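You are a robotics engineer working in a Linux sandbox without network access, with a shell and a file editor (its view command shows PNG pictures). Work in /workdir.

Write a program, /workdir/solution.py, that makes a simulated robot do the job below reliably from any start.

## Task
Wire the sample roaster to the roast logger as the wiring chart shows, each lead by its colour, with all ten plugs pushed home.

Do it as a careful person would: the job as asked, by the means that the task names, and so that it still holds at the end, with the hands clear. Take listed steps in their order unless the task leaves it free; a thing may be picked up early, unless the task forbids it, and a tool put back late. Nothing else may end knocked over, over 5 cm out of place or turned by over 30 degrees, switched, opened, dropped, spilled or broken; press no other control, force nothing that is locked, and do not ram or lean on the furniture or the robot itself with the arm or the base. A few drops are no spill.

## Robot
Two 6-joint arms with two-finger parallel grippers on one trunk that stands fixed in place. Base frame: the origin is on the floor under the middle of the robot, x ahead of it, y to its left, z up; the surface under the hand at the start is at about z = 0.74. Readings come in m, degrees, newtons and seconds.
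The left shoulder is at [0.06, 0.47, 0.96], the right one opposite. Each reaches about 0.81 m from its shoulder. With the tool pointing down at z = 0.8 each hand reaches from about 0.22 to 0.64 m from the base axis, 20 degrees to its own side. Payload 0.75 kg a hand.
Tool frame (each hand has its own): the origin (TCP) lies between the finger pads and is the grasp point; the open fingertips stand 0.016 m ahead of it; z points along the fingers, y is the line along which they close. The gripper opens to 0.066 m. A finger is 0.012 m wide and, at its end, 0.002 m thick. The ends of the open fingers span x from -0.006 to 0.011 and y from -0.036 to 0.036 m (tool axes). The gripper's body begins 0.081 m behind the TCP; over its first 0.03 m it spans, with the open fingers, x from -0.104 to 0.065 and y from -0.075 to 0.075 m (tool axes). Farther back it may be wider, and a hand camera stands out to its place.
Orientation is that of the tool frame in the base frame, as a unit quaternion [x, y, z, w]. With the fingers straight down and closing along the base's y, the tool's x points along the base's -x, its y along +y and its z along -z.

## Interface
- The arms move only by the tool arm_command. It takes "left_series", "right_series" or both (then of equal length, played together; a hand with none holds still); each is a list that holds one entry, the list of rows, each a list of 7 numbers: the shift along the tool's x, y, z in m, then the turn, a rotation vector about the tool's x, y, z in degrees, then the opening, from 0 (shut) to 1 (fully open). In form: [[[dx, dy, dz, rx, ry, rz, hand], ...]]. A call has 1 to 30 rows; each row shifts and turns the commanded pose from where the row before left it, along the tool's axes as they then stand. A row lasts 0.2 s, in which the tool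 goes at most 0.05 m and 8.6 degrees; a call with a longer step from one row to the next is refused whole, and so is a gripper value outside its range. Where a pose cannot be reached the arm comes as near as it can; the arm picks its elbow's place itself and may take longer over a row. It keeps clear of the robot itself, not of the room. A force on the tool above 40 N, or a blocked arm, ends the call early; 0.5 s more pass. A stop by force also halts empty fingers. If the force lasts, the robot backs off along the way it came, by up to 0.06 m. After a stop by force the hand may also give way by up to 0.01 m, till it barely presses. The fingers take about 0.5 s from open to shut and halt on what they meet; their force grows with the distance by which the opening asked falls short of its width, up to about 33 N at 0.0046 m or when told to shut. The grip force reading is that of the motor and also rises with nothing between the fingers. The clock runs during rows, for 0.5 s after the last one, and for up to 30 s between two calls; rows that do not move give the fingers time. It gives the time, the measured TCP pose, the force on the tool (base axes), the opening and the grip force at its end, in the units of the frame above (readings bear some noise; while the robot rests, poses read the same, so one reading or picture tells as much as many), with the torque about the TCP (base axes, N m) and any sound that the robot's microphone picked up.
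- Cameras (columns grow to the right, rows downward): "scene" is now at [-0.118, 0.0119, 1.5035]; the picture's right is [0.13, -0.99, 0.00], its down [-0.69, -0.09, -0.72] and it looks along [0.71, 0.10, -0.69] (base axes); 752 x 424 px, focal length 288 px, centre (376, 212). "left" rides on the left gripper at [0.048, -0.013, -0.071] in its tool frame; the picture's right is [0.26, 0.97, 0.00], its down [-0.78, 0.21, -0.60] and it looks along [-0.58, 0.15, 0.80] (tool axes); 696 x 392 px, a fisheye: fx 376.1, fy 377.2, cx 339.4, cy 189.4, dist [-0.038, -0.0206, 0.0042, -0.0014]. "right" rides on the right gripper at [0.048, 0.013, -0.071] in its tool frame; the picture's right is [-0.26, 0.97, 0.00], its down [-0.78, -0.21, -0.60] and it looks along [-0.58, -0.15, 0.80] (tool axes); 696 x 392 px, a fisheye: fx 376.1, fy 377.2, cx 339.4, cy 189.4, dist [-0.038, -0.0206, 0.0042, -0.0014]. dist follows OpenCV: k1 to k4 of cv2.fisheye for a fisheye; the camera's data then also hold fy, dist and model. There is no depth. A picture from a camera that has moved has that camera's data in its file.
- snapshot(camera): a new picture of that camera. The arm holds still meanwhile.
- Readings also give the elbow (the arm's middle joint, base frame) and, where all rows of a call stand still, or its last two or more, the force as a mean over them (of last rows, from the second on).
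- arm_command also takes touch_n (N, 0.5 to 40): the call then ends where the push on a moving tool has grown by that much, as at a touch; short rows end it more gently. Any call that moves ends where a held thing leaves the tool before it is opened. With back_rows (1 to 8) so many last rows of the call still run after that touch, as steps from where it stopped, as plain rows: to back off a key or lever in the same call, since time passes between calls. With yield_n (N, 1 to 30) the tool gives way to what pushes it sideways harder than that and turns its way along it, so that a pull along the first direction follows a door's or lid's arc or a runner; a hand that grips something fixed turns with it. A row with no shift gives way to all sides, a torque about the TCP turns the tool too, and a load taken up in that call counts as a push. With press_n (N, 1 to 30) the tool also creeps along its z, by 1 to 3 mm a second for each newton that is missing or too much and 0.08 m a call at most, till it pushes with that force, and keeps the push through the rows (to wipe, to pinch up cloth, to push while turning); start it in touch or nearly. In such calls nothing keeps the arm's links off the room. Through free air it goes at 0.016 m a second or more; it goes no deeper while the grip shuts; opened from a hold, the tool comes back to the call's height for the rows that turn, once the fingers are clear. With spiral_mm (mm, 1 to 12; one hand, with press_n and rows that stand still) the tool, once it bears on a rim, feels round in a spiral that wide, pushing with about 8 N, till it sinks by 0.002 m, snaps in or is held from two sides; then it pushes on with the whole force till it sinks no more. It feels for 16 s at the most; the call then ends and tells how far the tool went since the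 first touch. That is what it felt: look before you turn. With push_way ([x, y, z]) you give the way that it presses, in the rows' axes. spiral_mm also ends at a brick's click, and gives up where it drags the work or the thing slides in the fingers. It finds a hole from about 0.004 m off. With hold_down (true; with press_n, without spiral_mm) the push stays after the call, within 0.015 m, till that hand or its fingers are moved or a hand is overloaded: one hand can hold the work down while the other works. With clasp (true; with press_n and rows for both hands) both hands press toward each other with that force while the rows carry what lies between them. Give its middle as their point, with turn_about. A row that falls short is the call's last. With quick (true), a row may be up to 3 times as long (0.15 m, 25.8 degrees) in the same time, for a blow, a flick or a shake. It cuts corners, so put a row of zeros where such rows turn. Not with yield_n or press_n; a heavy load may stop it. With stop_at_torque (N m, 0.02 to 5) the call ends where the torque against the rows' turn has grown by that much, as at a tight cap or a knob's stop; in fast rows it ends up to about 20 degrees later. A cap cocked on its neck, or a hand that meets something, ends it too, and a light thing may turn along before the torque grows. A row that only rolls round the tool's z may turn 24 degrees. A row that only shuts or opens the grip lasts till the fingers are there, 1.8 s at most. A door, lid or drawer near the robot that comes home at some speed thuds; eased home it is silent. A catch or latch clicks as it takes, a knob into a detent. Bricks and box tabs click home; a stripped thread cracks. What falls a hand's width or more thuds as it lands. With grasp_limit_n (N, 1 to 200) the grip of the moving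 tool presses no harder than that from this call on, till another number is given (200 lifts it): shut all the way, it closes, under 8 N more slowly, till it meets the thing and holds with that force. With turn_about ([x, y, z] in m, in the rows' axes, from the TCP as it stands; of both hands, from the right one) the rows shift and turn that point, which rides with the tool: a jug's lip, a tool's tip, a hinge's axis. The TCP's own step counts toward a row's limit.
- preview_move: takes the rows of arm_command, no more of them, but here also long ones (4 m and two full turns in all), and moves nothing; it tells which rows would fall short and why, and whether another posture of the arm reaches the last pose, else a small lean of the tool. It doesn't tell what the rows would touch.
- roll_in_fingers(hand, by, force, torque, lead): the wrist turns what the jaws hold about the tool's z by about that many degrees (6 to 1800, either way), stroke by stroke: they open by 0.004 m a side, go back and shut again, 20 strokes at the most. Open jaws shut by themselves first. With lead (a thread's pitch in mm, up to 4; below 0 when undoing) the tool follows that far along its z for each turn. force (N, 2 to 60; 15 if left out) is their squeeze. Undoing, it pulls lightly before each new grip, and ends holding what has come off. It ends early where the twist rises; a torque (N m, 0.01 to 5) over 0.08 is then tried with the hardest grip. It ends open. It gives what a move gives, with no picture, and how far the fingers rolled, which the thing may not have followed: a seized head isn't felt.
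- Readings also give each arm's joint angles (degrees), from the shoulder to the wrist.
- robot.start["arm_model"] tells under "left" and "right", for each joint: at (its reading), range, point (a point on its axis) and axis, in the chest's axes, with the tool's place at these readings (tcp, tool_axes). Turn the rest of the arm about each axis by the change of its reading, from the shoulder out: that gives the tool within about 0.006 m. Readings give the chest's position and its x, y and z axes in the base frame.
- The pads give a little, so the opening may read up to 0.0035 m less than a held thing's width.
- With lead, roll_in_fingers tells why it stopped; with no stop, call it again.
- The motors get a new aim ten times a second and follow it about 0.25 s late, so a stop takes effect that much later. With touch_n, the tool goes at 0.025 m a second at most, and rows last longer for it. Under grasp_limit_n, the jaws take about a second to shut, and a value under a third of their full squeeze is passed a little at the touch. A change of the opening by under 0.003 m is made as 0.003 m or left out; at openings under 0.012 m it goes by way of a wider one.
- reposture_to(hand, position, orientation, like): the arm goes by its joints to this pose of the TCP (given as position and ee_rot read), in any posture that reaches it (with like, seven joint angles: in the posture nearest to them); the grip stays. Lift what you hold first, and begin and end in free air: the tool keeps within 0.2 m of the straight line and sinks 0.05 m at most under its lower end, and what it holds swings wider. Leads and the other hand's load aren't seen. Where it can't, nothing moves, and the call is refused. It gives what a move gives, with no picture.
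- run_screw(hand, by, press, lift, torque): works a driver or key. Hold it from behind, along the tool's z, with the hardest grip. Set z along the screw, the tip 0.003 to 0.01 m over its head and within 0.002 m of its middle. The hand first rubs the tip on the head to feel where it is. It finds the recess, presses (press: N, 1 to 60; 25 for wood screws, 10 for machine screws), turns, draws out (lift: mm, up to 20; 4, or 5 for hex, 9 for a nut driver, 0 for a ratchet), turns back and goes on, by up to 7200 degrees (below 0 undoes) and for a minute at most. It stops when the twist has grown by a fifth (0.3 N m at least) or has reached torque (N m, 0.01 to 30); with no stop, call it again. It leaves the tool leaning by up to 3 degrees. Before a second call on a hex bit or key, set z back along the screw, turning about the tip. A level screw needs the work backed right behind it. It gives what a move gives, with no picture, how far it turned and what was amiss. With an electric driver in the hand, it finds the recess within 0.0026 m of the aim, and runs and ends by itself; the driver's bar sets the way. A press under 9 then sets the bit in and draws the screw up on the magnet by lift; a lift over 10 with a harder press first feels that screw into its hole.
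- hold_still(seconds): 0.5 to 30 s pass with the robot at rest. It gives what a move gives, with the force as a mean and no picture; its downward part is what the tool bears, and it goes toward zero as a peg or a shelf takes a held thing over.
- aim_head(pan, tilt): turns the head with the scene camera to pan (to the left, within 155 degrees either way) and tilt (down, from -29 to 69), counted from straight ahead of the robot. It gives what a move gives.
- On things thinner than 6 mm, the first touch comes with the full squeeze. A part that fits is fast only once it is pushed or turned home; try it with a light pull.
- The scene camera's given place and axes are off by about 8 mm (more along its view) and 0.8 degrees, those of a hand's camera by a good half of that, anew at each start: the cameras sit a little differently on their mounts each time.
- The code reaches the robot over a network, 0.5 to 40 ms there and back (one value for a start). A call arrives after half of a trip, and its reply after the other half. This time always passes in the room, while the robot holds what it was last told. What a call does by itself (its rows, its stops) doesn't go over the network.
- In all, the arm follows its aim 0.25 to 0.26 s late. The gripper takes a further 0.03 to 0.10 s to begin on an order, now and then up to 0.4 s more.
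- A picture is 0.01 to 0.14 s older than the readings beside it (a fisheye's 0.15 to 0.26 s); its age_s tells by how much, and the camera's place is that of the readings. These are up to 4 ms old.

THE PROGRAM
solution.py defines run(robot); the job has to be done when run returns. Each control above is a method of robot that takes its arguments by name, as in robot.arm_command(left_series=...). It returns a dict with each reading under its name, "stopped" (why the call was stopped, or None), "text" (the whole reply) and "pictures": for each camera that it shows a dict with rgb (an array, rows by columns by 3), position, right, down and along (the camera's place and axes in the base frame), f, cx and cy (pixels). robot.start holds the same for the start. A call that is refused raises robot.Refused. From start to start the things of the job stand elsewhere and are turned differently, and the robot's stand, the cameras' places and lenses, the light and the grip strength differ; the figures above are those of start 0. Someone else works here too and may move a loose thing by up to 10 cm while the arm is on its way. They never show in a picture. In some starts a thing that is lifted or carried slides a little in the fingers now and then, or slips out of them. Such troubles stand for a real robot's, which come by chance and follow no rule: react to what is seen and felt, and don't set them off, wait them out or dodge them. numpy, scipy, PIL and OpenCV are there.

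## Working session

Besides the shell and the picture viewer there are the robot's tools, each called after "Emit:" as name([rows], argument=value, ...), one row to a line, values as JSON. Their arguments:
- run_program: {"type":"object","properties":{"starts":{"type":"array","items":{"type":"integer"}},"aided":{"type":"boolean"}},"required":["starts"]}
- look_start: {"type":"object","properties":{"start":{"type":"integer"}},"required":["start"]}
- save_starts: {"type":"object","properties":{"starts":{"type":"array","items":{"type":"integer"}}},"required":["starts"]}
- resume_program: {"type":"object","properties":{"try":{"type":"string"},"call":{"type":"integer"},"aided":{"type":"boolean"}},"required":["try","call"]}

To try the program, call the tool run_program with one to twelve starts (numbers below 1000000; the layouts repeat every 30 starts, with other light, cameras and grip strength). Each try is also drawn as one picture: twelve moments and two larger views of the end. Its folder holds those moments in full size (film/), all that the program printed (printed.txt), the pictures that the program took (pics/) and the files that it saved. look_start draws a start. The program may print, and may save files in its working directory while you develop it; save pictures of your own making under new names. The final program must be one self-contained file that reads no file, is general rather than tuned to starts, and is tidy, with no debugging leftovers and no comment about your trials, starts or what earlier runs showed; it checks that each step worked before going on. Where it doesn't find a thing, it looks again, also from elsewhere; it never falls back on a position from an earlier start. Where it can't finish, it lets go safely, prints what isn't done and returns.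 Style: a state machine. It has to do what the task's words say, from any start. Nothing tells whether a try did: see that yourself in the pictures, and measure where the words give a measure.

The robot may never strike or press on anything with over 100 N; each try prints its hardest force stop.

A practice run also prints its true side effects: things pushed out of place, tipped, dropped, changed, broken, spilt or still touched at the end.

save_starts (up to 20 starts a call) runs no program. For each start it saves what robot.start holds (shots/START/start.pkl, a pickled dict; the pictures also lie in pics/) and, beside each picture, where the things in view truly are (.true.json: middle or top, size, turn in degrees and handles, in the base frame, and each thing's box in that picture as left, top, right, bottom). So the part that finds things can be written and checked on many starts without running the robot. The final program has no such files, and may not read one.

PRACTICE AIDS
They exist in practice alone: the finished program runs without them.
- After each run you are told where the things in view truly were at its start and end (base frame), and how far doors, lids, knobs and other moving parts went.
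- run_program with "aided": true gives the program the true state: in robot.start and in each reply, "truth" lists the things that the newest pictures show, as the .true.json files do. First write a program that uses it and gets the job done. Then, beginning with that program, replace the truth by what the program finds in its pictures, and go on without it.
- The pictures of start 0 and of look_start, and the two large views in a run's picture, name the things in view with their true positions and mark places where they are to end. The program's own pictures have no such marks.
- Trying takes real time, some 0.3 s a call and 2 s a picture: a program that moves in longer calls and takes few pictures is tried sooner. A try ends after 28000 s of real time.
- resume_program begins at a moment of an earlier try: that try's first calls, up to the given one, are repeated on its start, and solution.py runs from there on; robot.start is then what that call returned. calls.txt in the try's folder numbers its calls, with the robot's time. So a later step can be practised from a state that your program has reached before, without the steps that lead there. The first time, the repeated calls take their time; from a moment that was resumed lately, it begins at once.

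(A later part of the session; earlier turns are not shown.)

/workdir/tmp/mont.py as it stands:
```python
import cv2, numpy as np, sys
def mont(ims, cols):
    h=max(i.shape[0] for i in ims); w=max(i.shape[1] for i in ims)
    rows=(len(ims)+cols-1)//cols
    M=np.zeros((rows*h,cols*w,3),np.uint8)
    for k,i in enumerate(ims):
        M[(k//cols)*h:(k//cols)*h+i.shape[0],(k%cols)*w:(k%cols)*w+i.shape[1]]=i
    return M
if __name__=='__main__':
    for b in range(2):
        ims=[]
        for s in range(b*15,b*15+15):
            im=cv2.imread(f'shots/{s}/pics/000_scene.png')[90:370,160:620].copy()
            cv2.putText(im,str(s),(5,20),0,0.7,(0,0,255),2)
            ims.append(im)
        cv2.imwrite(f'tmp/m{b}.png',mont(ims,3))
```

View /workdir/tmp/a.png

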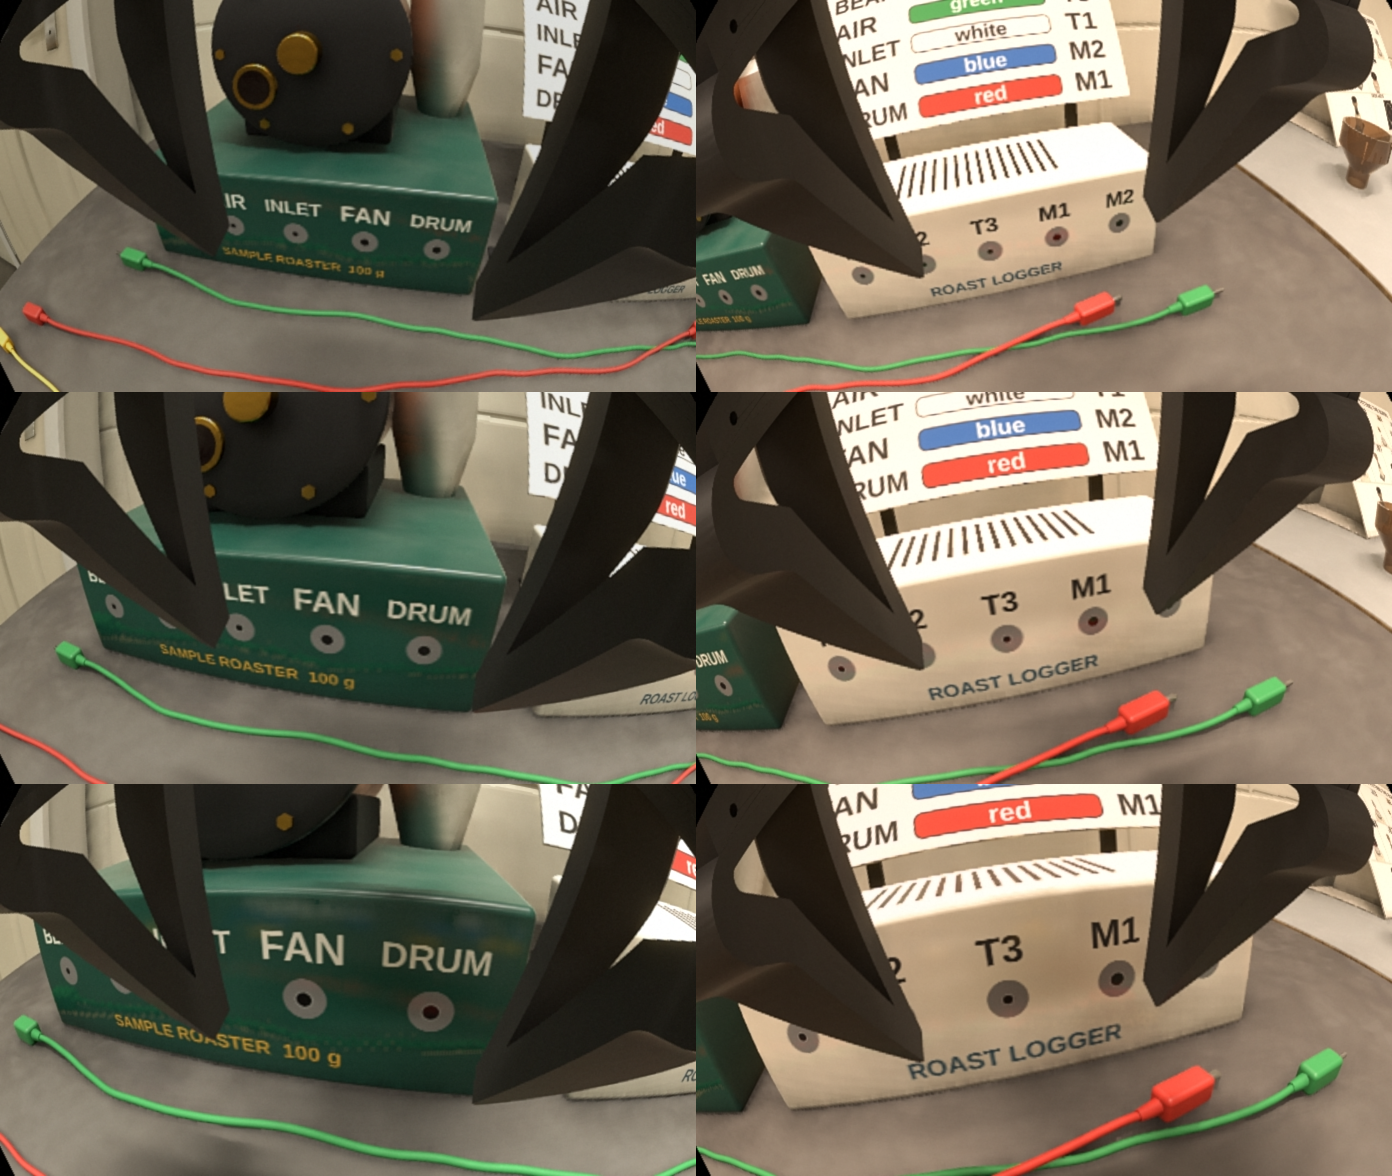

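View /workdir/tmp/b.png

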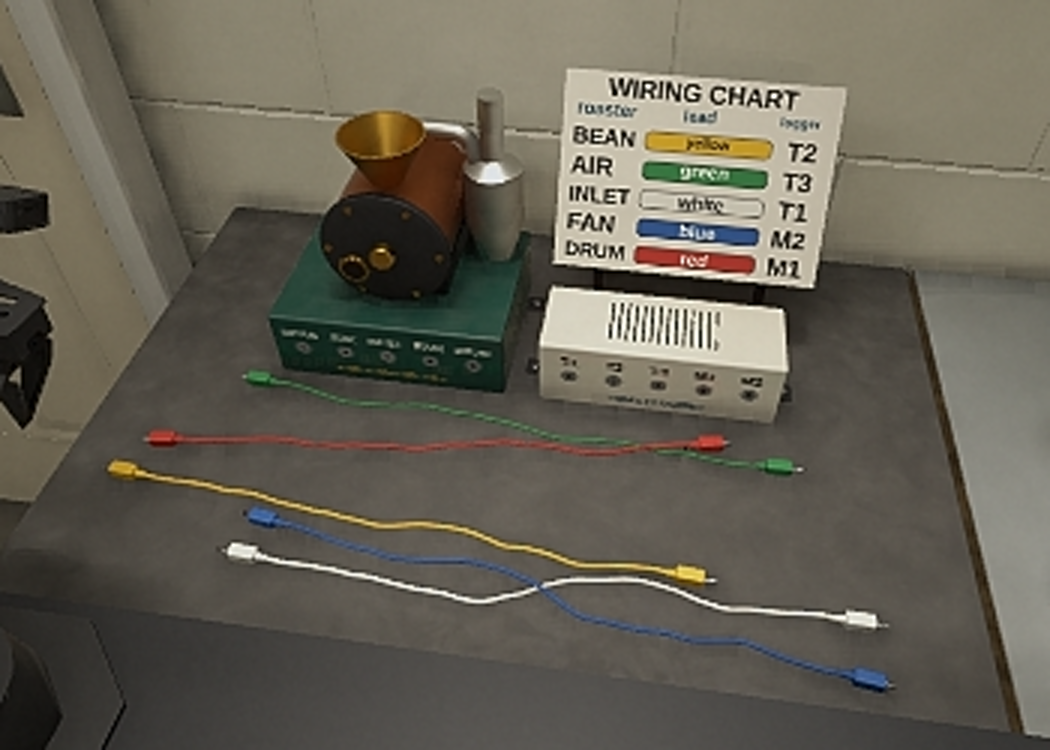

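View /workdir/runs/004_start0/film.png

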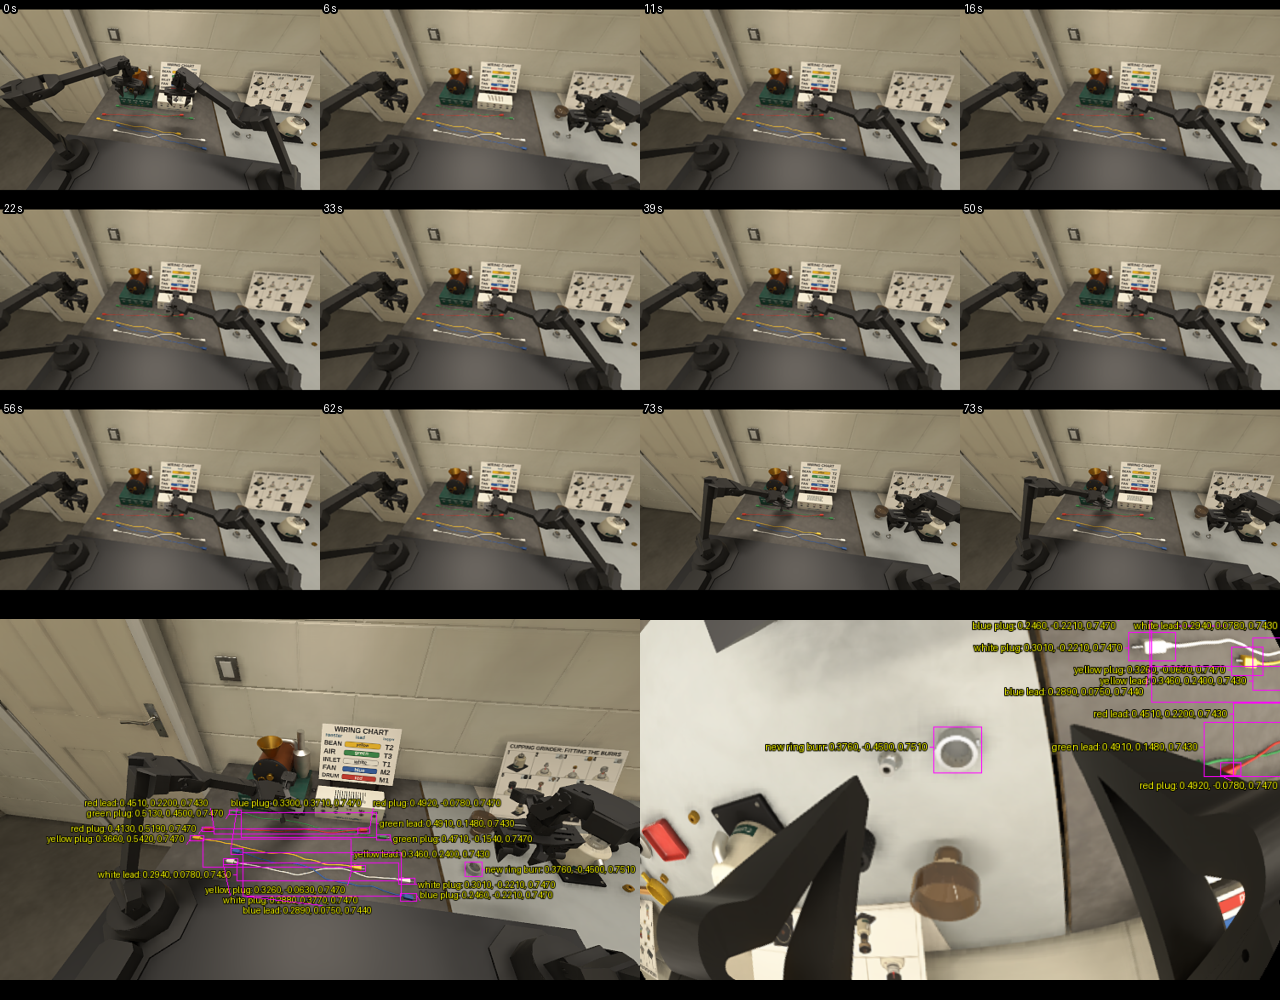

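```bash
cd /workdir && cat > tmp/head.py <<'E'
import os, sys, time, pickle
import numpy as np
from scipy.spatial.transform import Rotation as Rot

def pose(r, side):
    return np.array(r[side+'_position']), Rot.from_quat(r[side+'_ee_rot']).as_matrix()

def tool_R(yaw, tilt):
    R0 = np.diag([-1., 1., -1.])
    return Rot.from_euler('z', yaw, degrees=True).as_matrix() @ Rot.from_euler('y', -tilt, degrees=True).as_matrix() @ R0

def rows_to(p, R, p1, R1, g, step=0.03, astep=6):
    rv = Rot.from_matrix(R.T @ R1).as_rotvec(degrees=True)
    n = int(max(1, np.ceil(np.linalg.norm(p1-p)/step), np.ceil(np.linalg.norm(rv)/astep)))
    rows = []
    Rc = R.copy()
    for i in range(n):
        rows.append([*(Rc.T @ (p1-p)/n), *(rv/n), g])
        Rc = Rc @ Rot.from_rotvec(rv/n, degrees=True).as_matrix()
    return [[float(v) for v in r] for r in rows]

class Dev:
    def __init__(s, robot):
        s.robot = robot; s.r = robot.start; s.log = []
        s.cmd = {k: pose(s.r, k) for k in ('left', 'right')}
    def go(s, side, p1, R1, g=1.0, wait=2, **kw):
        p1 = np.array(p1, float)
        rows = rows_to(*s.cmd[side], p1, R1, g) + [[0,0,0,0,0,0,g]]*wait
        for i in range(0, len(rows), 30):
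            r = s.r = s.robot.arm_command(**{side+'_series': [rows[i:i+30]]}, **kw)
        s.cmd[side] = (p1, R1)
        p, R = pose(r, side)
        e = np.linalg.norm(p-p1)
        if e > 0.02 or r['stopped']:
            print(side, 't', r['time'], 'err', np.round((p-p1)*1000, 1), r['stopped'], r['text'][-300:])
        return r
    def snap(s, cam, tag=''):
        r = s.robot.snapshot(camera=cam)
        s.log.append(dict(cam=cam, tag=tag, pic=r['pictures'][cam], truth=r.get('truth'), read={k: v for k, v in s.r.items() if k not in ('pictures','truth')}, cmd=dict(s.cmd)))
    def save(s):
        pickle.dump(dict(log=s.log, start=s.robot.start), open('log.pkl', 'wb'))
E
cat tmp/head.py > solution.py; cat >> solution.py <<'E'

def run(robot):
    d = Dev(robot)
    try:
        print(os.listdir('/workdir'))
    except Exception as e: print(e)
    d.go('left', [0.33, 0.25, 1.0], tool_R(0, 0))
    d.go('right', [0.36, -0.12, 0.93], tool_R(0, 0), g=0.2)
    d.go('left', [0.35, 0.16, 0.98], tool_R(-90, 45))
    d.snap('left', 'side')
    d.go('right', [0.36, -0.12, 0.93], tool_R(-90, 0), g=0.2)
    d.snap('left', 'back')
    d.snap('scene')
    d.go('right', [0.36, -0.12, 0.93], tool_R(-90, 0), g=1)
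    d.snap('left', 'back')
    d.go('right', [0.36, -0.12, 0.93], tool_R(0, 0), g=1)
    d.go('right', [0.36, -0.12, 0.93], tool_R(90, 0), g=1)
    d.snap('left', 'front')
    d.go('left', [0.25, 0.5, 1.0], tool_R(0, 0))
    for side, y in (('right', -0.02), ('left', 0.22)):
        for g in (1, 0.75, 0.5, 0.25, 0.0):
            d.go(side, [0.45, y, 0.86], tool_R(0, 25), g=g, wait=5)
            d.snap(side, 'fingers')
            print(g, d.r[side+'_grip_width'], d.r[side+'_grip_force'])
        d.go(side, [0.25, -0.4 if side == 'right' else 0.5, 1.0], tool_R(0, 0))
    d.save()
E
```

```text
(no output)
```

Emit:
run_program(starts=[0], aided=true)

```text
start 0: the program ran to its end; ended at 57 s after 35 calls; force stops 0; side effects: none; picture: runs/005_start0/film.png
truly, at the start (base frame, m): yellow lead middle [0.346, 0.24, 0.743]; yellow plug middle [0.366, 0.542, 0.747], turned -4.0 degrees; yellow plug middle [0.326, -0.063, 0.747], turned -4.0 degrees; green lead middle [0.491, 0.148, 0.743]; green plug middle [0.513, 0.45, 0.747], turned -4.0 degrees; green plug middle [0.471, -0.154, 0.747], turned 1.0 degrees; white lead middle [0.294, 0.078, 0.743]; white plug middle [0.288, 0.377, 0.747], turned -3.0 degrees; white plug middle [0.301, -0.221, 0.747], turned -1.0 degrees; blue lead middle [0.289, 0.075, 0.744]; blue plug middle [0.33, 0.371, 0.747], turned -8.0 degrees; blue plug middle [0.246, -0.221, 0.747], turned -7.0 degrees; red lead middle [0.451, 0.22, 0.743]; red plug middle [0.413, 0.519, 0.747], turned 7.0 degrees; red plug middle [0.492, -0.078, 0.747], turned 11.0 degrees
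truly, at the end (base frame, m): yellow lead middle [0.346, 0.24, 0.743]; yellow plug middle [0.366, 0.542, 0.747], turned -4.0 degrees; yellow plug middle [0.326, -0.063, 0.747], turned -4.0 degrees; green lead middle [0.491, 0.148, 0.743]; green plug middle [0.513, 0.45, 0.747], turned -4.0 degrees; green plug middle [0.471, -0.154, 0.747], turned 1.0 degrees; white lead middle [0.294, 0.078, 0.743]; white plug middle [0.288, 0.377, 0.747], turned -3.0 degrees; white plug middle [0.301, -0.221, 0.747], turned -1.0 degrees; blue lead middle [0.289, 0.075, 0.744]; blue plug middle [0.33, 0.371, 0.747], turned -8.0 degrees; blue plug middle [0.246, -0.221, 0.747], turned -7.0 degrees; red lead middle [0.451, 0.22, 0.743]; red plug middle [0.413, 0.519, 0.747], turned 7.0 degrees; red plug middle [0.492, -0.078, 0.747], turned 11.0 degrees; new ring burr middle [0.376, -0.45, 0.751], turned -90.0 degrees
['shots', 'solution.py', 'tmp', 'pics', 'start0', 'runs']
1 0.066 0.0
0.75 0.0501 0.1
0.5 0.033 0.1
0.25 0.016 0.0
0.0 0.0 25.9
1 0.066 0.1
0.75 0.0501 0.0
0.5 0.033 0.1
0.25 0.017 0.0
0.0 0.0 25.7
```

```bash
cd /workdir && python3 - <<'E'
import sys,pickle; sys.path.insert(0,'tmp')
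from mont import *
L=pickle.load(open('runs/005_start0/log.pkl','rb'))['log']
ims=[l['pic']['rgb'][::-1,::-1,::-1] for l in L if l['cam']=='left' and l['tag']!='fingers']
ims=[(255*(i/255.)**0.6).astype(np.uint8) for i in ims]
cv2.imwrite('tmp/a.png',mont(ims,2))
ims=[l['pic']['rgb'][::-1,::-1,::-1] for l in L if l['tag']=='fingers']
cv2.imwrite('tmp/b.png',mont([ims[i] for i in (7,2,8,3,9,4)],2))
E
```

```text
(no output)
```

View /workdir/tmp/a.png

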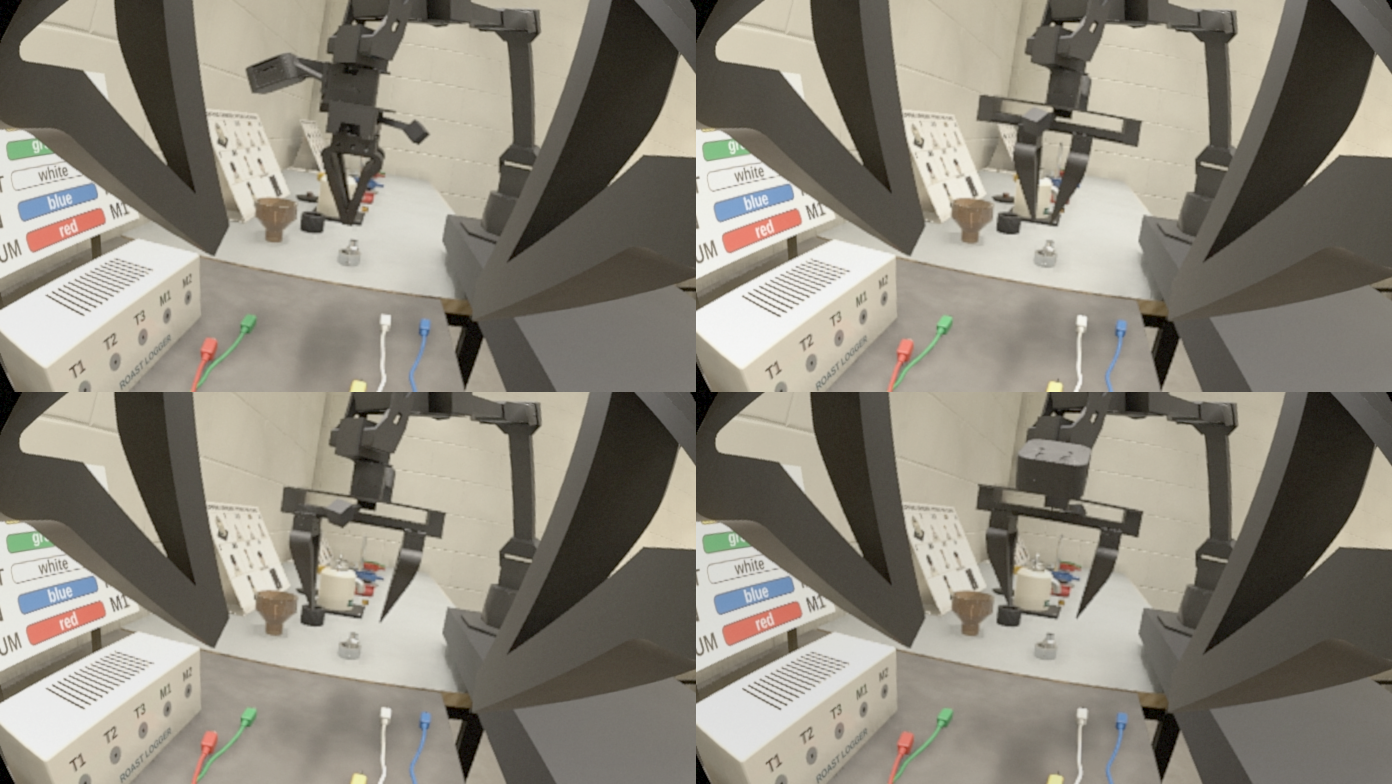

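View /workdir/tmp/b.png

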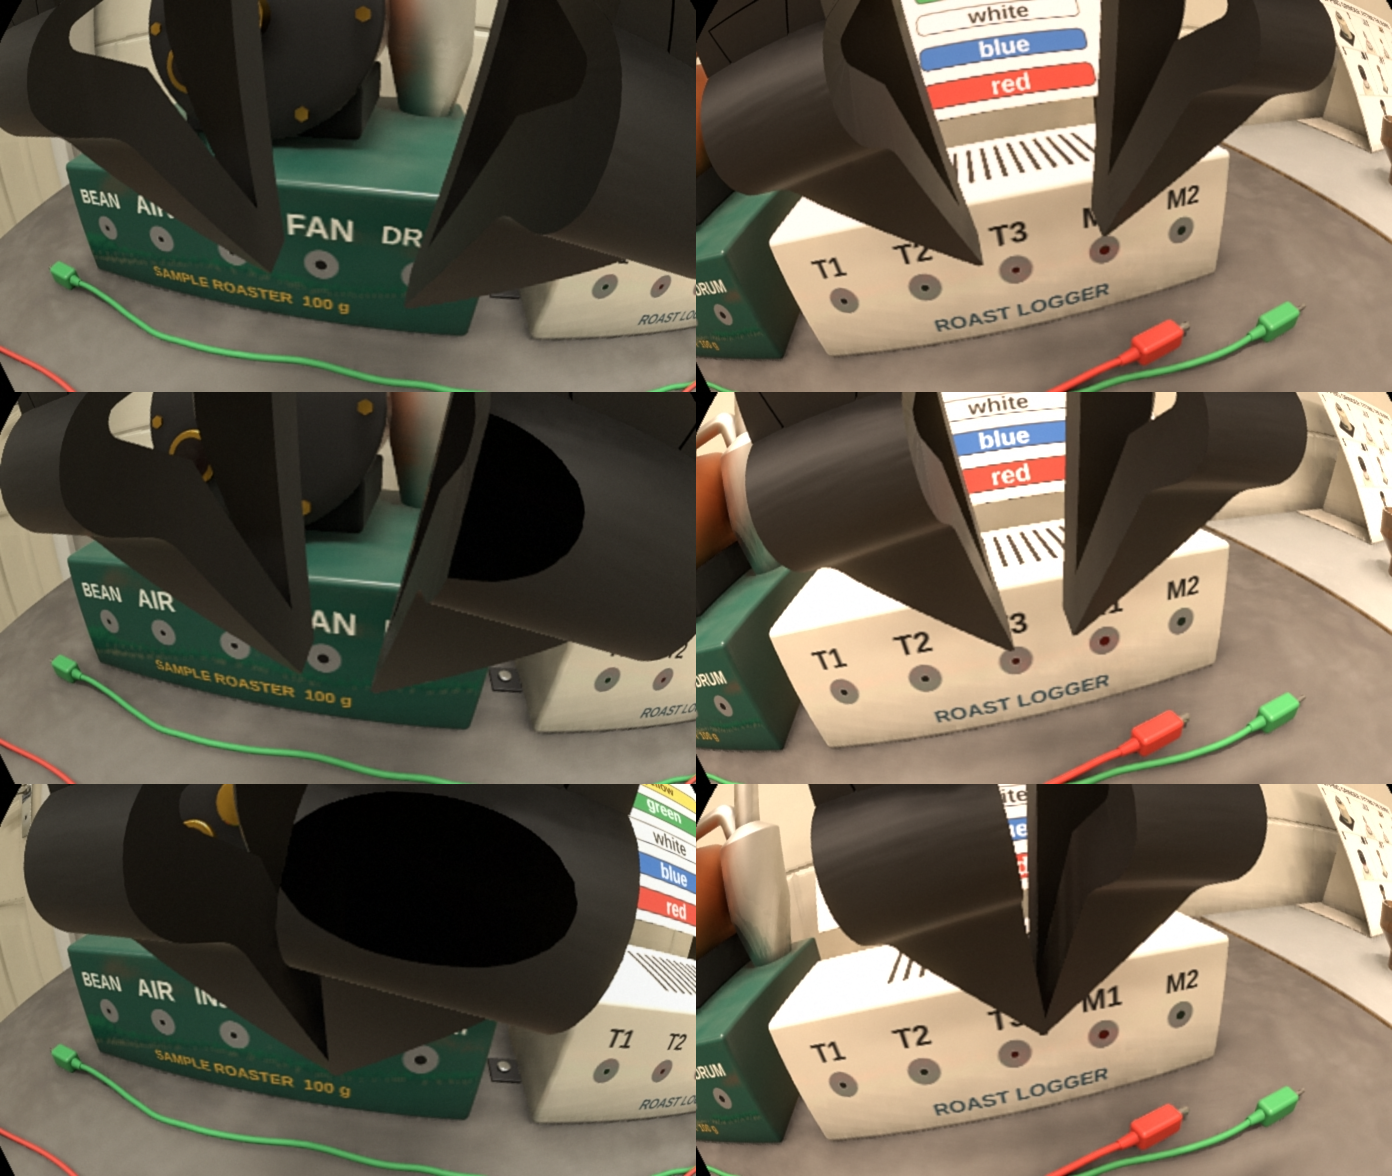

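```bash
cd /workdir && cat > tmp/geo.py <<'E'
import numpy as np, cv2, pickle, json
from scipy.spatial.transform import Rotation as Rot
from scipy.optimize import least_squares
np.set_printoptions(suppress=True, linewidth=170, precision=3)
def camRT(p):
    R=np.array([p['right'],p['down'],p['along']],float).T
    u,_,v=np.linalg.svd(R); return u@v, np.array(p['position'],float)
def projc(p,X):
    X=np.asarray(X,float)
    if 'dist' in p:
        r=np.hypot(X[...,0],X[...,1]); th=np.arctan2(r,X[...,2]); k=p['dist']; t2=th*th
        d=th*(1+t2*(k[0]+t2*(k[1]+t2*(k[2]+t2*k[3]))))/np.maximum(r,1e-12)
        return np.stack([p['f']*X[...,0]*d+p['cx'],p['fy']*X[...,1]*d+p['cy']],-1)
    return np.stack([p['f']*X[...,0]/X[...,2]+p['cx'],p['f']*X[...,1]/X[...,2]+p['cy']],-1)
def proj(p,R,t,X): return projc(p,(np.asarray(X)-t)@R)
def rayc(p,uv):
    uv=np.asarray(uv,float)
    x=(uv[...,0]-p['cx'])/p['f']; y=(uv[...,1]-p['cy'])/p.get('fy',p['f'])
    if 'dist' in p:
        d=np.hypot(x,y); th=d.copy(); k=p['dist']
        for _ in range(12):
            t2=th*th; th=d/(1+t2*(k[0]+t2*(k[1]+t2*(k[2]+t2*k[3]))))
        s=np.sin(th)/np.maximum(d,1e-12)
        return np.stack([x*s,y*s,np.cos(th)],-1)
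    v=np.stack([x,y,np.ones_like(x)],-1); return v/np.linalg.norm(v,axis=-1,keepdims=True)
def corners(th):
    a=np.radians(th['yaw']); ax=np.array([-np.sin(a),np.cos(a),0]); s=np.array([np.cos(a),np.sin(a),0])
    return np.array([np.array(th['centre'])+i*ax*th['size'][2]/2+j*s*.007+k*np.array([0,0,.007]) for i in(-1,1) for j in(-1,1) for k in(-1,1)])
def truecam(p,things,margin=0):
    R0,t0=camRT(p); h,w=p['rgb'].shape[:2]
    pl=[t for t in things if 'plug' in t['name'] and 'box' in t and t['box'][0]>-margin and t['box'][1]>-margin and t['box'][2]<w+margin and t['box'][3]<h+margin]
    if len(pl)<3: return None
    C=np.array([corners(t) for t in pl]); B=np.array([t['box'] for t in pl])
    def res(x):
        uv=proj(p,Rot.from_rotvec(x[:3]).as_matrix()@R0,t0+x[3:],C)
        return (np.concatenate([uv.min(1),uv.max(1)],1)-B).ravel()
    s=least_squares(res,np.zeros(6),loss='soft_l1')
    return Rot.from_rotvec(s.x[:3]).as_matrix()@R0,t0+s.x[3:],s.x,np.sqrt(np.mean(s.fun**2)),len(pl)
E
python3 - <<'E'
import sys; sys.path.insert(0,'/workdir/tmp')
from geo import *
for s in range(16):
    d=pickle.load(open(f'/workdir/shots/{s}/start.pkl','rb'))
    for c in ('scene','left','right'):
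        th=json.load(open(f'/workdir/shots/{s}/pics/000_{c}.true.json'))['things']
        p=d['pictures'][c]
        r=truecam(p,th,40)
        if r: print(s,c,np.round(np.degrees(r[2][:3]),1),np.round(r[2][3:]*1000,1),round(r[3],2),r[4], p['f'],p['cx'],p['cy'], p['position'] if c=='scene' else '')
E
```

```text
0 scene [-0.7  0.9  0.1] [-1.5  3.6  0.4] 1.25 10 287.6 376.0 212.0 [-0.118  0.012  1.504]
0 left [ 4.8  1.8 -3.6] [ 20.1 -13.3   0.2] 5.32 7 376.1 339.4 189.4 
0 right [-4.3 -2.9 -2.2] [-9.9 13.9  0.4] 4.08 5 376.1 339.4 189.4 
1 scene [ 0.   1.4 -0.4] [12.6  1.  20.9] 1.0 10 269.5 376.0 212.0 [-0.121  0.01   1.498]
1 left [-0.  -2.6  0. ] [-14.1 -15.5   3.2] 3.88 9 376.1 339.4 189.4 
1 right [-7.3 -9.   1.5] [-65.9  48.3  -2. ] 6.18 3 376.1 339.4 189.4 
2 scene [-0.3  0.2  0.1] [-2.7  3.4  6.3] 1.3 10 339.2 376.0 212.0 [-0.126 -0.002  1.49 ]
2 left [-1.2  5.   1.2] [ 28.  -12.9  14.3] 3.25 6 376.1 339.4 189.4 
2 right [-3.   3.1 -1.1] [5.4 3.3 5.5] 3.97 6 376.1 339.4 189.4 
3 scene [-0.1  0.4  0. ] [  8.1 -10.1  -8. ] 1.4 10 339.0 376.0 212.0 [-0.127 -0.009  1.49 ]
3 left [1.5 0.4 2.4] [ -4.1 -12.4  18.4] 3.69 9 376.1 339.4 189.4 
3 right [-5.1 -5.1  1.5] [-17.1  22.9  -0.6] 6.16 8 376.1 339.4 189.4 
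4 scene [-0.1  0.4  0.6] [ 10.5 -14.2   6. ] 1.15 10 303.5 376.0 212.0 [-0.118 -0.005  1.503]
4 left [0.8 1.6 0.3] [ 1.8 -5.3 13. ] 3.69 9 376.1 339.4 189.4 
4 right [0.3 4.3 1.4] [ 15.6 -11.7   5.3] 3.08 5 376.1 339.4 189.4 
5 scene [-0.7  0.5 -0.3] [16.4 -3.  10.4] 1.04 10 270.6 376.0 212.0 [-0.123  0.018  1.497]
5 left [ 3.9 -8.4  0.2] [-43.3 -25.4  -0.1] 3.75 4 376.1 339.4 189.4 
5 right [-0.1 -1.8 -4.6] [-17.3  14.7   1.1] 5.16 7 376.1 339.4 189.4 
6 scene [-0.1  1.3  0.4] [ 8.  -0.  17.8] 1.14 10 270.7 376.0 212.0 [-0.134 -0.006  1.482]
6 left [-2.4  0.3  3.2] [-14.9  -9.    9.3] 4.57 6 376.1 339.4 189.4 
6 right [-1.9 -1.4 -3. ] [-0.9  5.8  4.1] 3.29 6 376.1 339.4 189.4 
7 scene [-0.5  0.9 -0.1] [10.2  2.5  7.2] 1.08 10 264.5 376.0 212.0 [-0.117  0.008  1.504]
7 left [0.1 0.2 0.3] [ -1.8 -15.5  11.1] 4.39 5 376.1 339.4 189.4 
7 right [1.6 3.4 0.7] [-7.8  4.3 12.1] 3.31 7 376.1 339.4 189.4 
8 scene [-0.2  1.5  0.6] [ 5.5  2.4 -1.2] 1.65 10 307.8 376.0 212.0 [-0.128  0.019  1.491]
8 left [ 4.   0.8 -1.7] [ 17.3 -10.5  10. ] 4.26 8 376.1 339.4 189.4 
8 right [-2.1 -3.9 -0.2] [-10.3  17.6  -0. ] 4.79 7 376.1 339.4 189.4 
9 scene [-0.7  0.2 -0.3] [ 8.2  0.2 14.5] 1.27 10 294.1 376.0 212.0 [-0.136  0.021  1.482]
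9 left [-0.6  2.4 -1.8] [ 2.2 -1.2 15.4] 3.25 9 376.1 339.4 189.4 
9 right [-3.   2.6 -2.7] [ 7.6 11.1 -0. ] 5.15 10 376.1 339.4 189.4 
10 scene [-0.9  1.1 -0.4] [-3.1 16.5  2.8] 1.73 10 314.0 376.0 212.0 [-0.128  0.023  1.492]
10 left [-2.3  4.9  2.2] [38.  -3.2 21.1] 4.38 4 376.1 339.4 189.4 
10 right [-1.3  2.7  1.9] [15.8 18.8  7.9] 3.02 8 376.1 339.4 189.4 
11 scene [ 0.6  0.9 -0.7] [ 0.4 15.8 -2.3] 1.63 10 347.0 376.0 212.0 [-0.125  0.022  1.496]
11 left [-0.  -3.9  3.6] [-27.8 -18.3  11.9] 4.69 6 376.1 339.4 189.4 
11 right [-1.6  0.9  1.9] [12.   9.2 14.5] 3.06 7 376.1 339.4 189.4 
12 scene [-0.1  0.5  1.1] [ 5.3 -0.4 23.6] 1.34 10 306.2 376.0 212.0 [-0.125 -0.009  1.493]
12 left [-2.4 -4.9  3.6] [-49.   -9.7  -7.7] 4.48 6 376.1 339.4 189.4 
12 right [-1.4  3.9  1.6] [ 8.8 -4.  10. ] 4.8 7 376.1 339.4 189.4 
13 scene [0.2 0.1 0.1] [ 3.3 -0.4 -0.4] 1.3 10 260.2 376.0 212.0 [-0.132 -0.017  1.486]
13 left [-2.8  2.1  2.7] [12.6 -5.6  4.6] 3.3 9 376.1 339.4 189.4 
13 right [-5.1 -2.4 -5.5] [-22.9  16.7   0.3] 5.12 5 376.1 339.4 189.4 
14 scene [ 0.5 -1.3 -0.5] [-20.6  -1.7 -11.1] 1.26 10 265.4 376.0 212.0 [-0.114 -0.005  1.509]
14 left [2.1 0.7 1.8] [10.6  1.2 -3.4] 3.79 10 376.1 339.4 189.4 
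14 right [-0.3  2.2  3.9] [-8.4 -3.   9.1] 3.08 9 376.1 339.4 189.4 
15 scene [ 0.8  0.6 -0.2] [ 6.7  7.7 13.4] 1.08 10 261.8 376.0 212.0 [-0.137 -0.012  1.48 ]
15 left [-0.2 -2.1  2.2] [-21.6 -17.5  -6.6] 6.52 6 376.1 339.4 189.4 
15 right [-3.7  1.3  2.4] [23.2 -1.2  4.8] 2.96 6 376.1 339.4 189.4 
```

```bash
cd /workdir && cat >> tmp/geo.py <<'E'
class Kin:
    def __init__(s, m, chest):
        k=[0,1,3,4,5,6]
        s.q0=np.radians(np.array(m['at'])[k]); s.pt=np.array(m['point'])[k]+chest
        s.ax=np.array(m['axis'])[k]; s.ax/=np.linalg.norm(s.ax,axis=1,keepdims=True)
        s.p0=np.array(m['tcp'])+chest; u,_,v=np.linalg.svd(np.array(m['tool_axes']).T); s.R0=u@v
        s.lim=np.radians(np.array(m['range'])[k])
    def fk(s,q,jac=False):
        R=np.eye(3); t=np.zeros(3); A=[];P=[]
        for i in range(6):
            A.append(R@s.ax[i]); P.append(R@s.pt[i]+t)
            Ri=Rot.from_rotvec(s.ax[i]*(q[i]-s.q0[i])).as_matrix()
            t=t+R@(s.pt[i]-Ri@s.pt[i]); R=R@Ri
        p=R@s.p0+t; R=R@s.R0
        if jac:
            A=np.array(A);P=np.array(P)
            return p,R,np.vstack([np.cross(A,p-P).T,A.T])
        return p,R
    def ik(s,p1,R1,q):
        q=q.copy()
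        for _ in range(40):
            p,R,J=s.fk(q,True)
            e=np.r_[p1-p,Rot.from_matrix(R1@R.T).as_rotvec()]
            if np.abs(e).max()<1e-6: break
            dq=np.linalg.solve(J.T@J+1e-6*np.eye(6),J.T@e)
            q+=dq*min(1,0.3/np.abs(dq).max())
        return q
def qread(r,side): return np.radians(np.array(r[side+'_joint angles'])[[0,1,3,4,5,6]])
def tool_R(yaw, tilt):
    R0 = np.diag([-1., 1., -1.])
    return Rot.from_euler('z', yaw, degrees=True).as_matrix() @ Rot.from_euler('y', -tilt, degrees=True).as_matrix() @ R0
E
python3 - <<'E'
import sys,re; sys.path.insert(0,'/workdir/tmp')
from geo import *
d=pickle.load(open('/workdir/shots/0/start.pkl','rb'))
K=Kin(d['arm_model']['right'],np.array(d['chest position']))
lines=[l for l in open('/workdir/runs/004_start0/printed.txt') if l.startswith('right t') and ' n 1 ' in l]
p=np.array([0.48,-0.02,0.81]); k=0; out=[]
for ax in range(3):
    for dd in [1]*6+[-1]*12+[1]*6:
        p=p.copy(); p[ax]+=dd*.001
        b=re.findall(r'\[([^\]]*)\]',lines[k]); k+=1
        err=np.array(b[0].split(),float); q=np.radians(np.array(b[3].split(','),float)[[0,1,3,4,5,6]])
        qc=K.ik(p,tool_R(0,25),q)
        if k%2==0: print(ax,dd,np.round(np.degrees(qc),2),np.round(np.degrees(q-qc),2),np.round((K.fk(q)[0]-p)*1000-err,1))
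E
```

```text
0 1 [ 53.09  54.22  54.47 -23.45  57.97  63.28] [ 0.11 -0.32 -0.17  0.15  0.33  0.12] [0.1 0.2 0.4]
0 1 [ 52.93  54.53  53.84 -23.34  58.19  62.97] [ 0.07 -0.33  0.06  0.14  0.21  0.03] [ 0.1 -0.2  0.3]
0 1 [ 52.77  54.85  53.21 -23.23  58.42  62.66] [ 0.13 -0.55  0.39  0.13 -0.02  0.14] [-0.5  0.6  0.3]
0 -1 [ 52.93  54.53  53.84 -23.34  58.19  62.97] [-0.03 -0.13 -0.34  0.24  0.31 -0.17] [-0.6  0.4 -0.3]
0 -1 [ 53.09  54.22  54.47 -23.45  57.97  63.28] [-0.19  0.18 -0.57  0.35  0.43 -0.18] [0.  0.3 0.4]
0 -1 [ 53.26  53.91  55.08 -23.56  57.75  63.59] [-0.16  0.49 -0.58  0.46  0.35 -0.09] [0.2 0.5 0.5]
0 -1 [ 53.42  53.6   55.68 -23.67  57.54  63.9 ] [-0.12  0.8  -0.48  0.47  0.36 -0.1 ] [-0.2  0.2  0. ]
0 -1 [ 53.59  53.31  56.27 -23.78  57.34  64.21] [-0.19  1.09 -0.67  0.48  0.46 -0.31] [-0.2  0.2 -0.3]
0 -1 [ 53.75  53.01  56.85 -23.9   57.14  64.51] [-0.15  1.39 -0.35  0.4   0.16 -0.01] [-0.   0.1 -0.4]
0 1 [ 53.59  53.31  56.27 -23.78  57.34  64.21] [ 0.01  0.99  0.23  0.28 -0.04 -0.01] [0.2 0.4 0.3]
0 1 [ 53.42  53.6   55.68 -23.67  57.54  63.9 ] [ 0.08  0.7   0.22  0.17 -0.04  0.  ] [-0.8  0.5 -0.5]
0 1 [ 53.26  53.91  55.08 -23.56  57.75  63.59] [0.14 0.39 0.22 0.16 0.05 0.11] [-0.2  0.2 -0.4]
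1 1 [ 53.38  54.32  54.26 -23.49  58.17  63.52] [ 0.02 -0.12  0.14  0.19  0.03  0.08] [-0.1  0.6  0.1]
1 1 [ 53.5   54.74  53.42 -23.41  58.6   63.45] [-0.1  -0.44  0.18  0.11  0.    0.15] [-0.   0.4  0.5]
1 1 [ 53.62  55.17  52.57 -23.34  59.03  63.38] [-0.12 -0.67  0.53  0.14 -0.13  0.12] [-0.4  0.6  0.3]
1 -1 [ 53.5   54.74  53.42 -23.41  58.6   63.45] [ 0.   -0.14 -0.02  0.21  0.2   0.05] [-0.2  0.2 -0.7]
1 -1 [ 53.38  54.32  54.26 -23.49  58.17  63.52] [ 0.12  0.28 -0.36  0.29  0.33 -0.02] [-0.   0.5  0.1]
1 -1 [ 53.26  53.91  55.08 -23.56  57.75  63.59] [ 0.24  0.69 -0.38  0.36  0.35  0.11] [-0.4  0.4 -0.3]
1 -1 [ 53.13  53.5   55.88 -23.64  57.34  63.65] [ 0.27  1.1  -0.38  0.44  0.36  0.05] [-0.4  0.5 -0.3]
1 -1 [ 53.01  53.1   56.67 -23.71  56.94  63.71] [ 0.19  1.3  -0.07  0.41  0.16  0.09] [-0.   0.2  0.1]
1 -1 [ 52.89  52.71  57.44 -23.78  56.54  63.77] [ 0.11  1.59 -0.34  0.38  0.26  0.03] [ 0.2 -0.3 -0.2]
1 1 [ 53.01  53.1   56.67 -23.71  56.94  63.71] [-0.01  1.1   0.53  0.31 -0.24  0.09] [-0.1  0.3 -0.1]
1 1 [ 53.13  53.5   55.88 -23.64  57.34  63.65] [-0.13  0.6   0.52  0.24 -0.24  0.15] [0.2 0.6 0.6]
1 1 [ 53.26  53.91  55.08 -23.56  57.75  63.59] [-0.16  0.19  0.32  0.16  0.05  0.21] [ 0.1  0.  -0.1]
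2 1 [ 53.26  53.73  55.02 -23.5   57.97  63.48] [-0.06  0.37  0.28  0.1   0.03  0.22] [-0.4  0.7  0. ]
2 1 [ 53.26  53.56  54.96 -23.45  58.18  63.37] [-0.06  0.54  0.34  0.05 -0.18  0.33] [ 0.1 -0.1 -0.4]
2 1 [ 53.26  53.39  54.89 -23.39  58.4   63.26] [ 0.04  0.71  0.41 -0.01 -0.3   0.44] [-0.6  0.7 -0.5]
2 -1 [ 53.26  53.56  54.96 -23.45  58.18  63.37] [0.04 0.44 0.34 0.15 0.02 0.23] [-0.6  0.7  0. ]
2 -1 [ 53.26  53.73  55.02 -23.5   57.97  63.48] [0.04 0.27 0.28 0.2  0.23 0.12] [-0.6  0.3  0. ]
2 -1 [ 53.26  53.91  55.08 -23.56  57.75  63.59] [0.04 0.09 0.12 0.26 0.25 0.01] [-0.4  0.6  0.4]
2 -1 [ 53.26  54.08  55.13 -23.62  57.54  63.7 ] [ 0.04 -0.08  0.07  0.32  0.46 -0.1 ] [-0.5  0.5  0.4]
2 -1 [ 53.26  54.26  55.18 -23.68  57.33  63.81] [ 0.04 -0.26  0.02  0.38  0.17  0.09] [-0.4  0.7  0.7]
2 -1 [ 53.26  54.44  55.23 -23.74  57.12  63.92] [ 0.04 -0.34 -0.03  0.44  0.28 -0.02] [-0.5  0.5 -0.2]
2 1 [ 53.26  54.26  55.18 -23.68  57.33  63.81] [ 0.04 -0.16  0.12  0.28  0.07  0.09] [-0.5  0.1 -0.4]
2 1 [ 53.26  54.08  55.13 -23.62  57.54  63.7 ] [ 0.04  0.02  0.17  0.22 -0.14  0.2 ] [-0.1  0.2 -0.4]
2 1 [ 53.26  53.91  55.08 -23.56  57.75  63.59] [ 0.04  0.19  0.22  0.16 -0.15  0.21] [-0.3  0.4 -0.2]
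```

```bash
cd /workdir && cat tmp/head.py > solution.py; cat >> solution.py <<'E'
sys.path.insert(0,'/workdir/tmp')
from geo import Kin, qread

def run(robot):
    d = Dev(robot)
    rng = np.random.default_rng(1)
    fr = []
    d.go('left', [0.25, 0.5, 1.0], tool_R(0, 0))
    d.go('right', [0.25, -0.4, 1.0], tool_R(0, 0))
    d.snap('scene')
    for side, y in (('right', -0.02), ('left', 0.22)):
        K = Kin(robot.start['arm_model'][side], np.array(robot.start['chest position']))
        sg = -1 if side == 'right' else 1
        poses = []
        for i in range(14):
            poses.append(([rng.uniform(0.44, 0.50), y+rng.uniform(-0.09, 0.09), rng.uniform(0.81, 0.86)], rng.uniform(-5, 5), rng.uniform(25, 35)))
        for i in range(12):
            poses.append(([rng.uniform(0.28, 0.42), y+rng.uniform(-0.15, 0.15)+sg*0.05, rng.uniform(0.81, 0.95)], rng.uniform(-35, 35)-sg*10, rng.uniform(10, 35)))
        for p, yaw, tl in poses:
            d.go(side, p, tool_R(yaw, tl), g=0.6)
            d.snap(side, 'panel')
        for p, yaw, tl in [([0.5, y, 0.82], 0, 30), ([0.3, y+sg*0.2, 0.82], sg*90, 30), ([0.45, y+sg*0.15, 0.82], sg*90, 30)]:
            d.go(side, p, tool_R(yaw, tl), g=0.6)
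            q0 = K.ik(*d.cmd[side], qread(d.r, side))
            amp = np.array([0.5, 2.0, 1.0, 1, 1, 1])
            for s in [0.4, 0.8, 1.2, 1.6, 1.2, 0.8, 0.4, 0, -0.4, -0.8, -1.2, -1.6, -1.2, -0.8, -0.4, 0, 0.4, 0.8, 1.2, 1.6, 0]:
                qc = q0+np.radians(amp*s)*np.array([1, 1, -1, 1, 1, 1])
                r = d.go(side, *K.fk(qc), g=0.6, wait=0)
                fr.append((side, qc, {k: v for k, v in r.items() if k.startswith(side)}))
        d.go(side, [0.25, -0.4 if side == 'right' else 0.5, 1.0], tool_R(0, 0))
    pickle.dump(fr, open('fr.pkl', 'wb'))
    d.save()
E
```

```text
(no output)
```

Emit:
run_program(starts=[0], aided=true)

```text
start 0: the program ran to its end; ended at 222 s after 241 calls; force stops 0; side effects: none; picture: runs/006_start0/film.png
truly, at the start (base frame, m): yellow lead middle [0.346, 0.24, 0.743]; yellow plug middle [0.366, 0.542, 0.747], turned -4.0 degrees; yellow plug middle [0.326, -0.063, 0.747], turned -4.0 degrees; green lead middle [0.491, 0.148, 0.743]; green plug middle [0.513, 0.45, 0.747], turned -4.0 degrees; green plug middle [0.471, -0.154, 0.747], turned 1.0 degrees; white lead middle [0.294, 0.078, 0.743]; white plug middle [0.288, 0.377, 0.747], turned -3.0 degrees; white plug middle [0.301, -0.221, 0.747], turned -1.0 degrees; blue lead middle [0.289, 0.075, 0.744]; blue plug middle [0.33, 0.371, 0.747], turned -8.0 degrees; blue plug middle [0.246, -0.221, 0.747], turned -7.0 degrees; red lead middle [0.451, 0.22, 0.743]; red plug middle [0.413, 0.519, 0.747], turned 7.0 degrees; red plug middle [0.492, -0.078, 0.747], turned 11.0 degrees
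truly, at the end (base frame, m): yellow lead middle [0.346, 0.24, 0.743]; yellow plug middle [0.366, 0.542, 0.747], turned -4.0 degrees; yellow plug middle [0.326, -0.063, 0.747], turned -4.0 degrees; green lead middle [0.491, 0.148, 0.743]; green plug middle [0.513, 0.45, 0.747], turned -4.0 degrees; green plug middle [0.471, -0.154, 0.747], turned 1.0 degrees; white lead middle [0.294, 0.078, 0.743]; white plug middle [0.288, 0.377, 0.747], turned -3.0 degrees; white plug middle [0.301, -0.221, 0.747], turned -1.0 degrees; blue lead middle [0.289, 0.075, 0.744]; blue plug middle [0.33, 0.371, 0.747], turned -8.0 degrees; blue plug middle [0.246, -0.221, 0.747], turned -7.0 degrees; red lead middle [0.451, 0.22, 0.743]; red plug middle [0.413, 0.519, 0.747], turned 7.0 degrees; red plug middle [0.492, -0.078, 0.747], turned 11.0 degrees; new ring burr middle [0.376, -0.45, 0.751], turned -90.0 degrees
right t 10.8 err [-4.6 -5.2 24.4] None s the arm can: row 19 (row 19: joint 2 at its end (1 is at the shoulder); short by 0.011 m and 0.0 degrees)
right joints allow a turn about the tool's z of: [110.0, -230.0]
chest position: [0.0, 0.0003, 0.96]
chest axes: [[1.0, 0.0, 0.0], [0.0, 1.0, 0.0], [0.0, 0.0, 1.0]]
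head pan, tilt: [7.6, 43.9]
```

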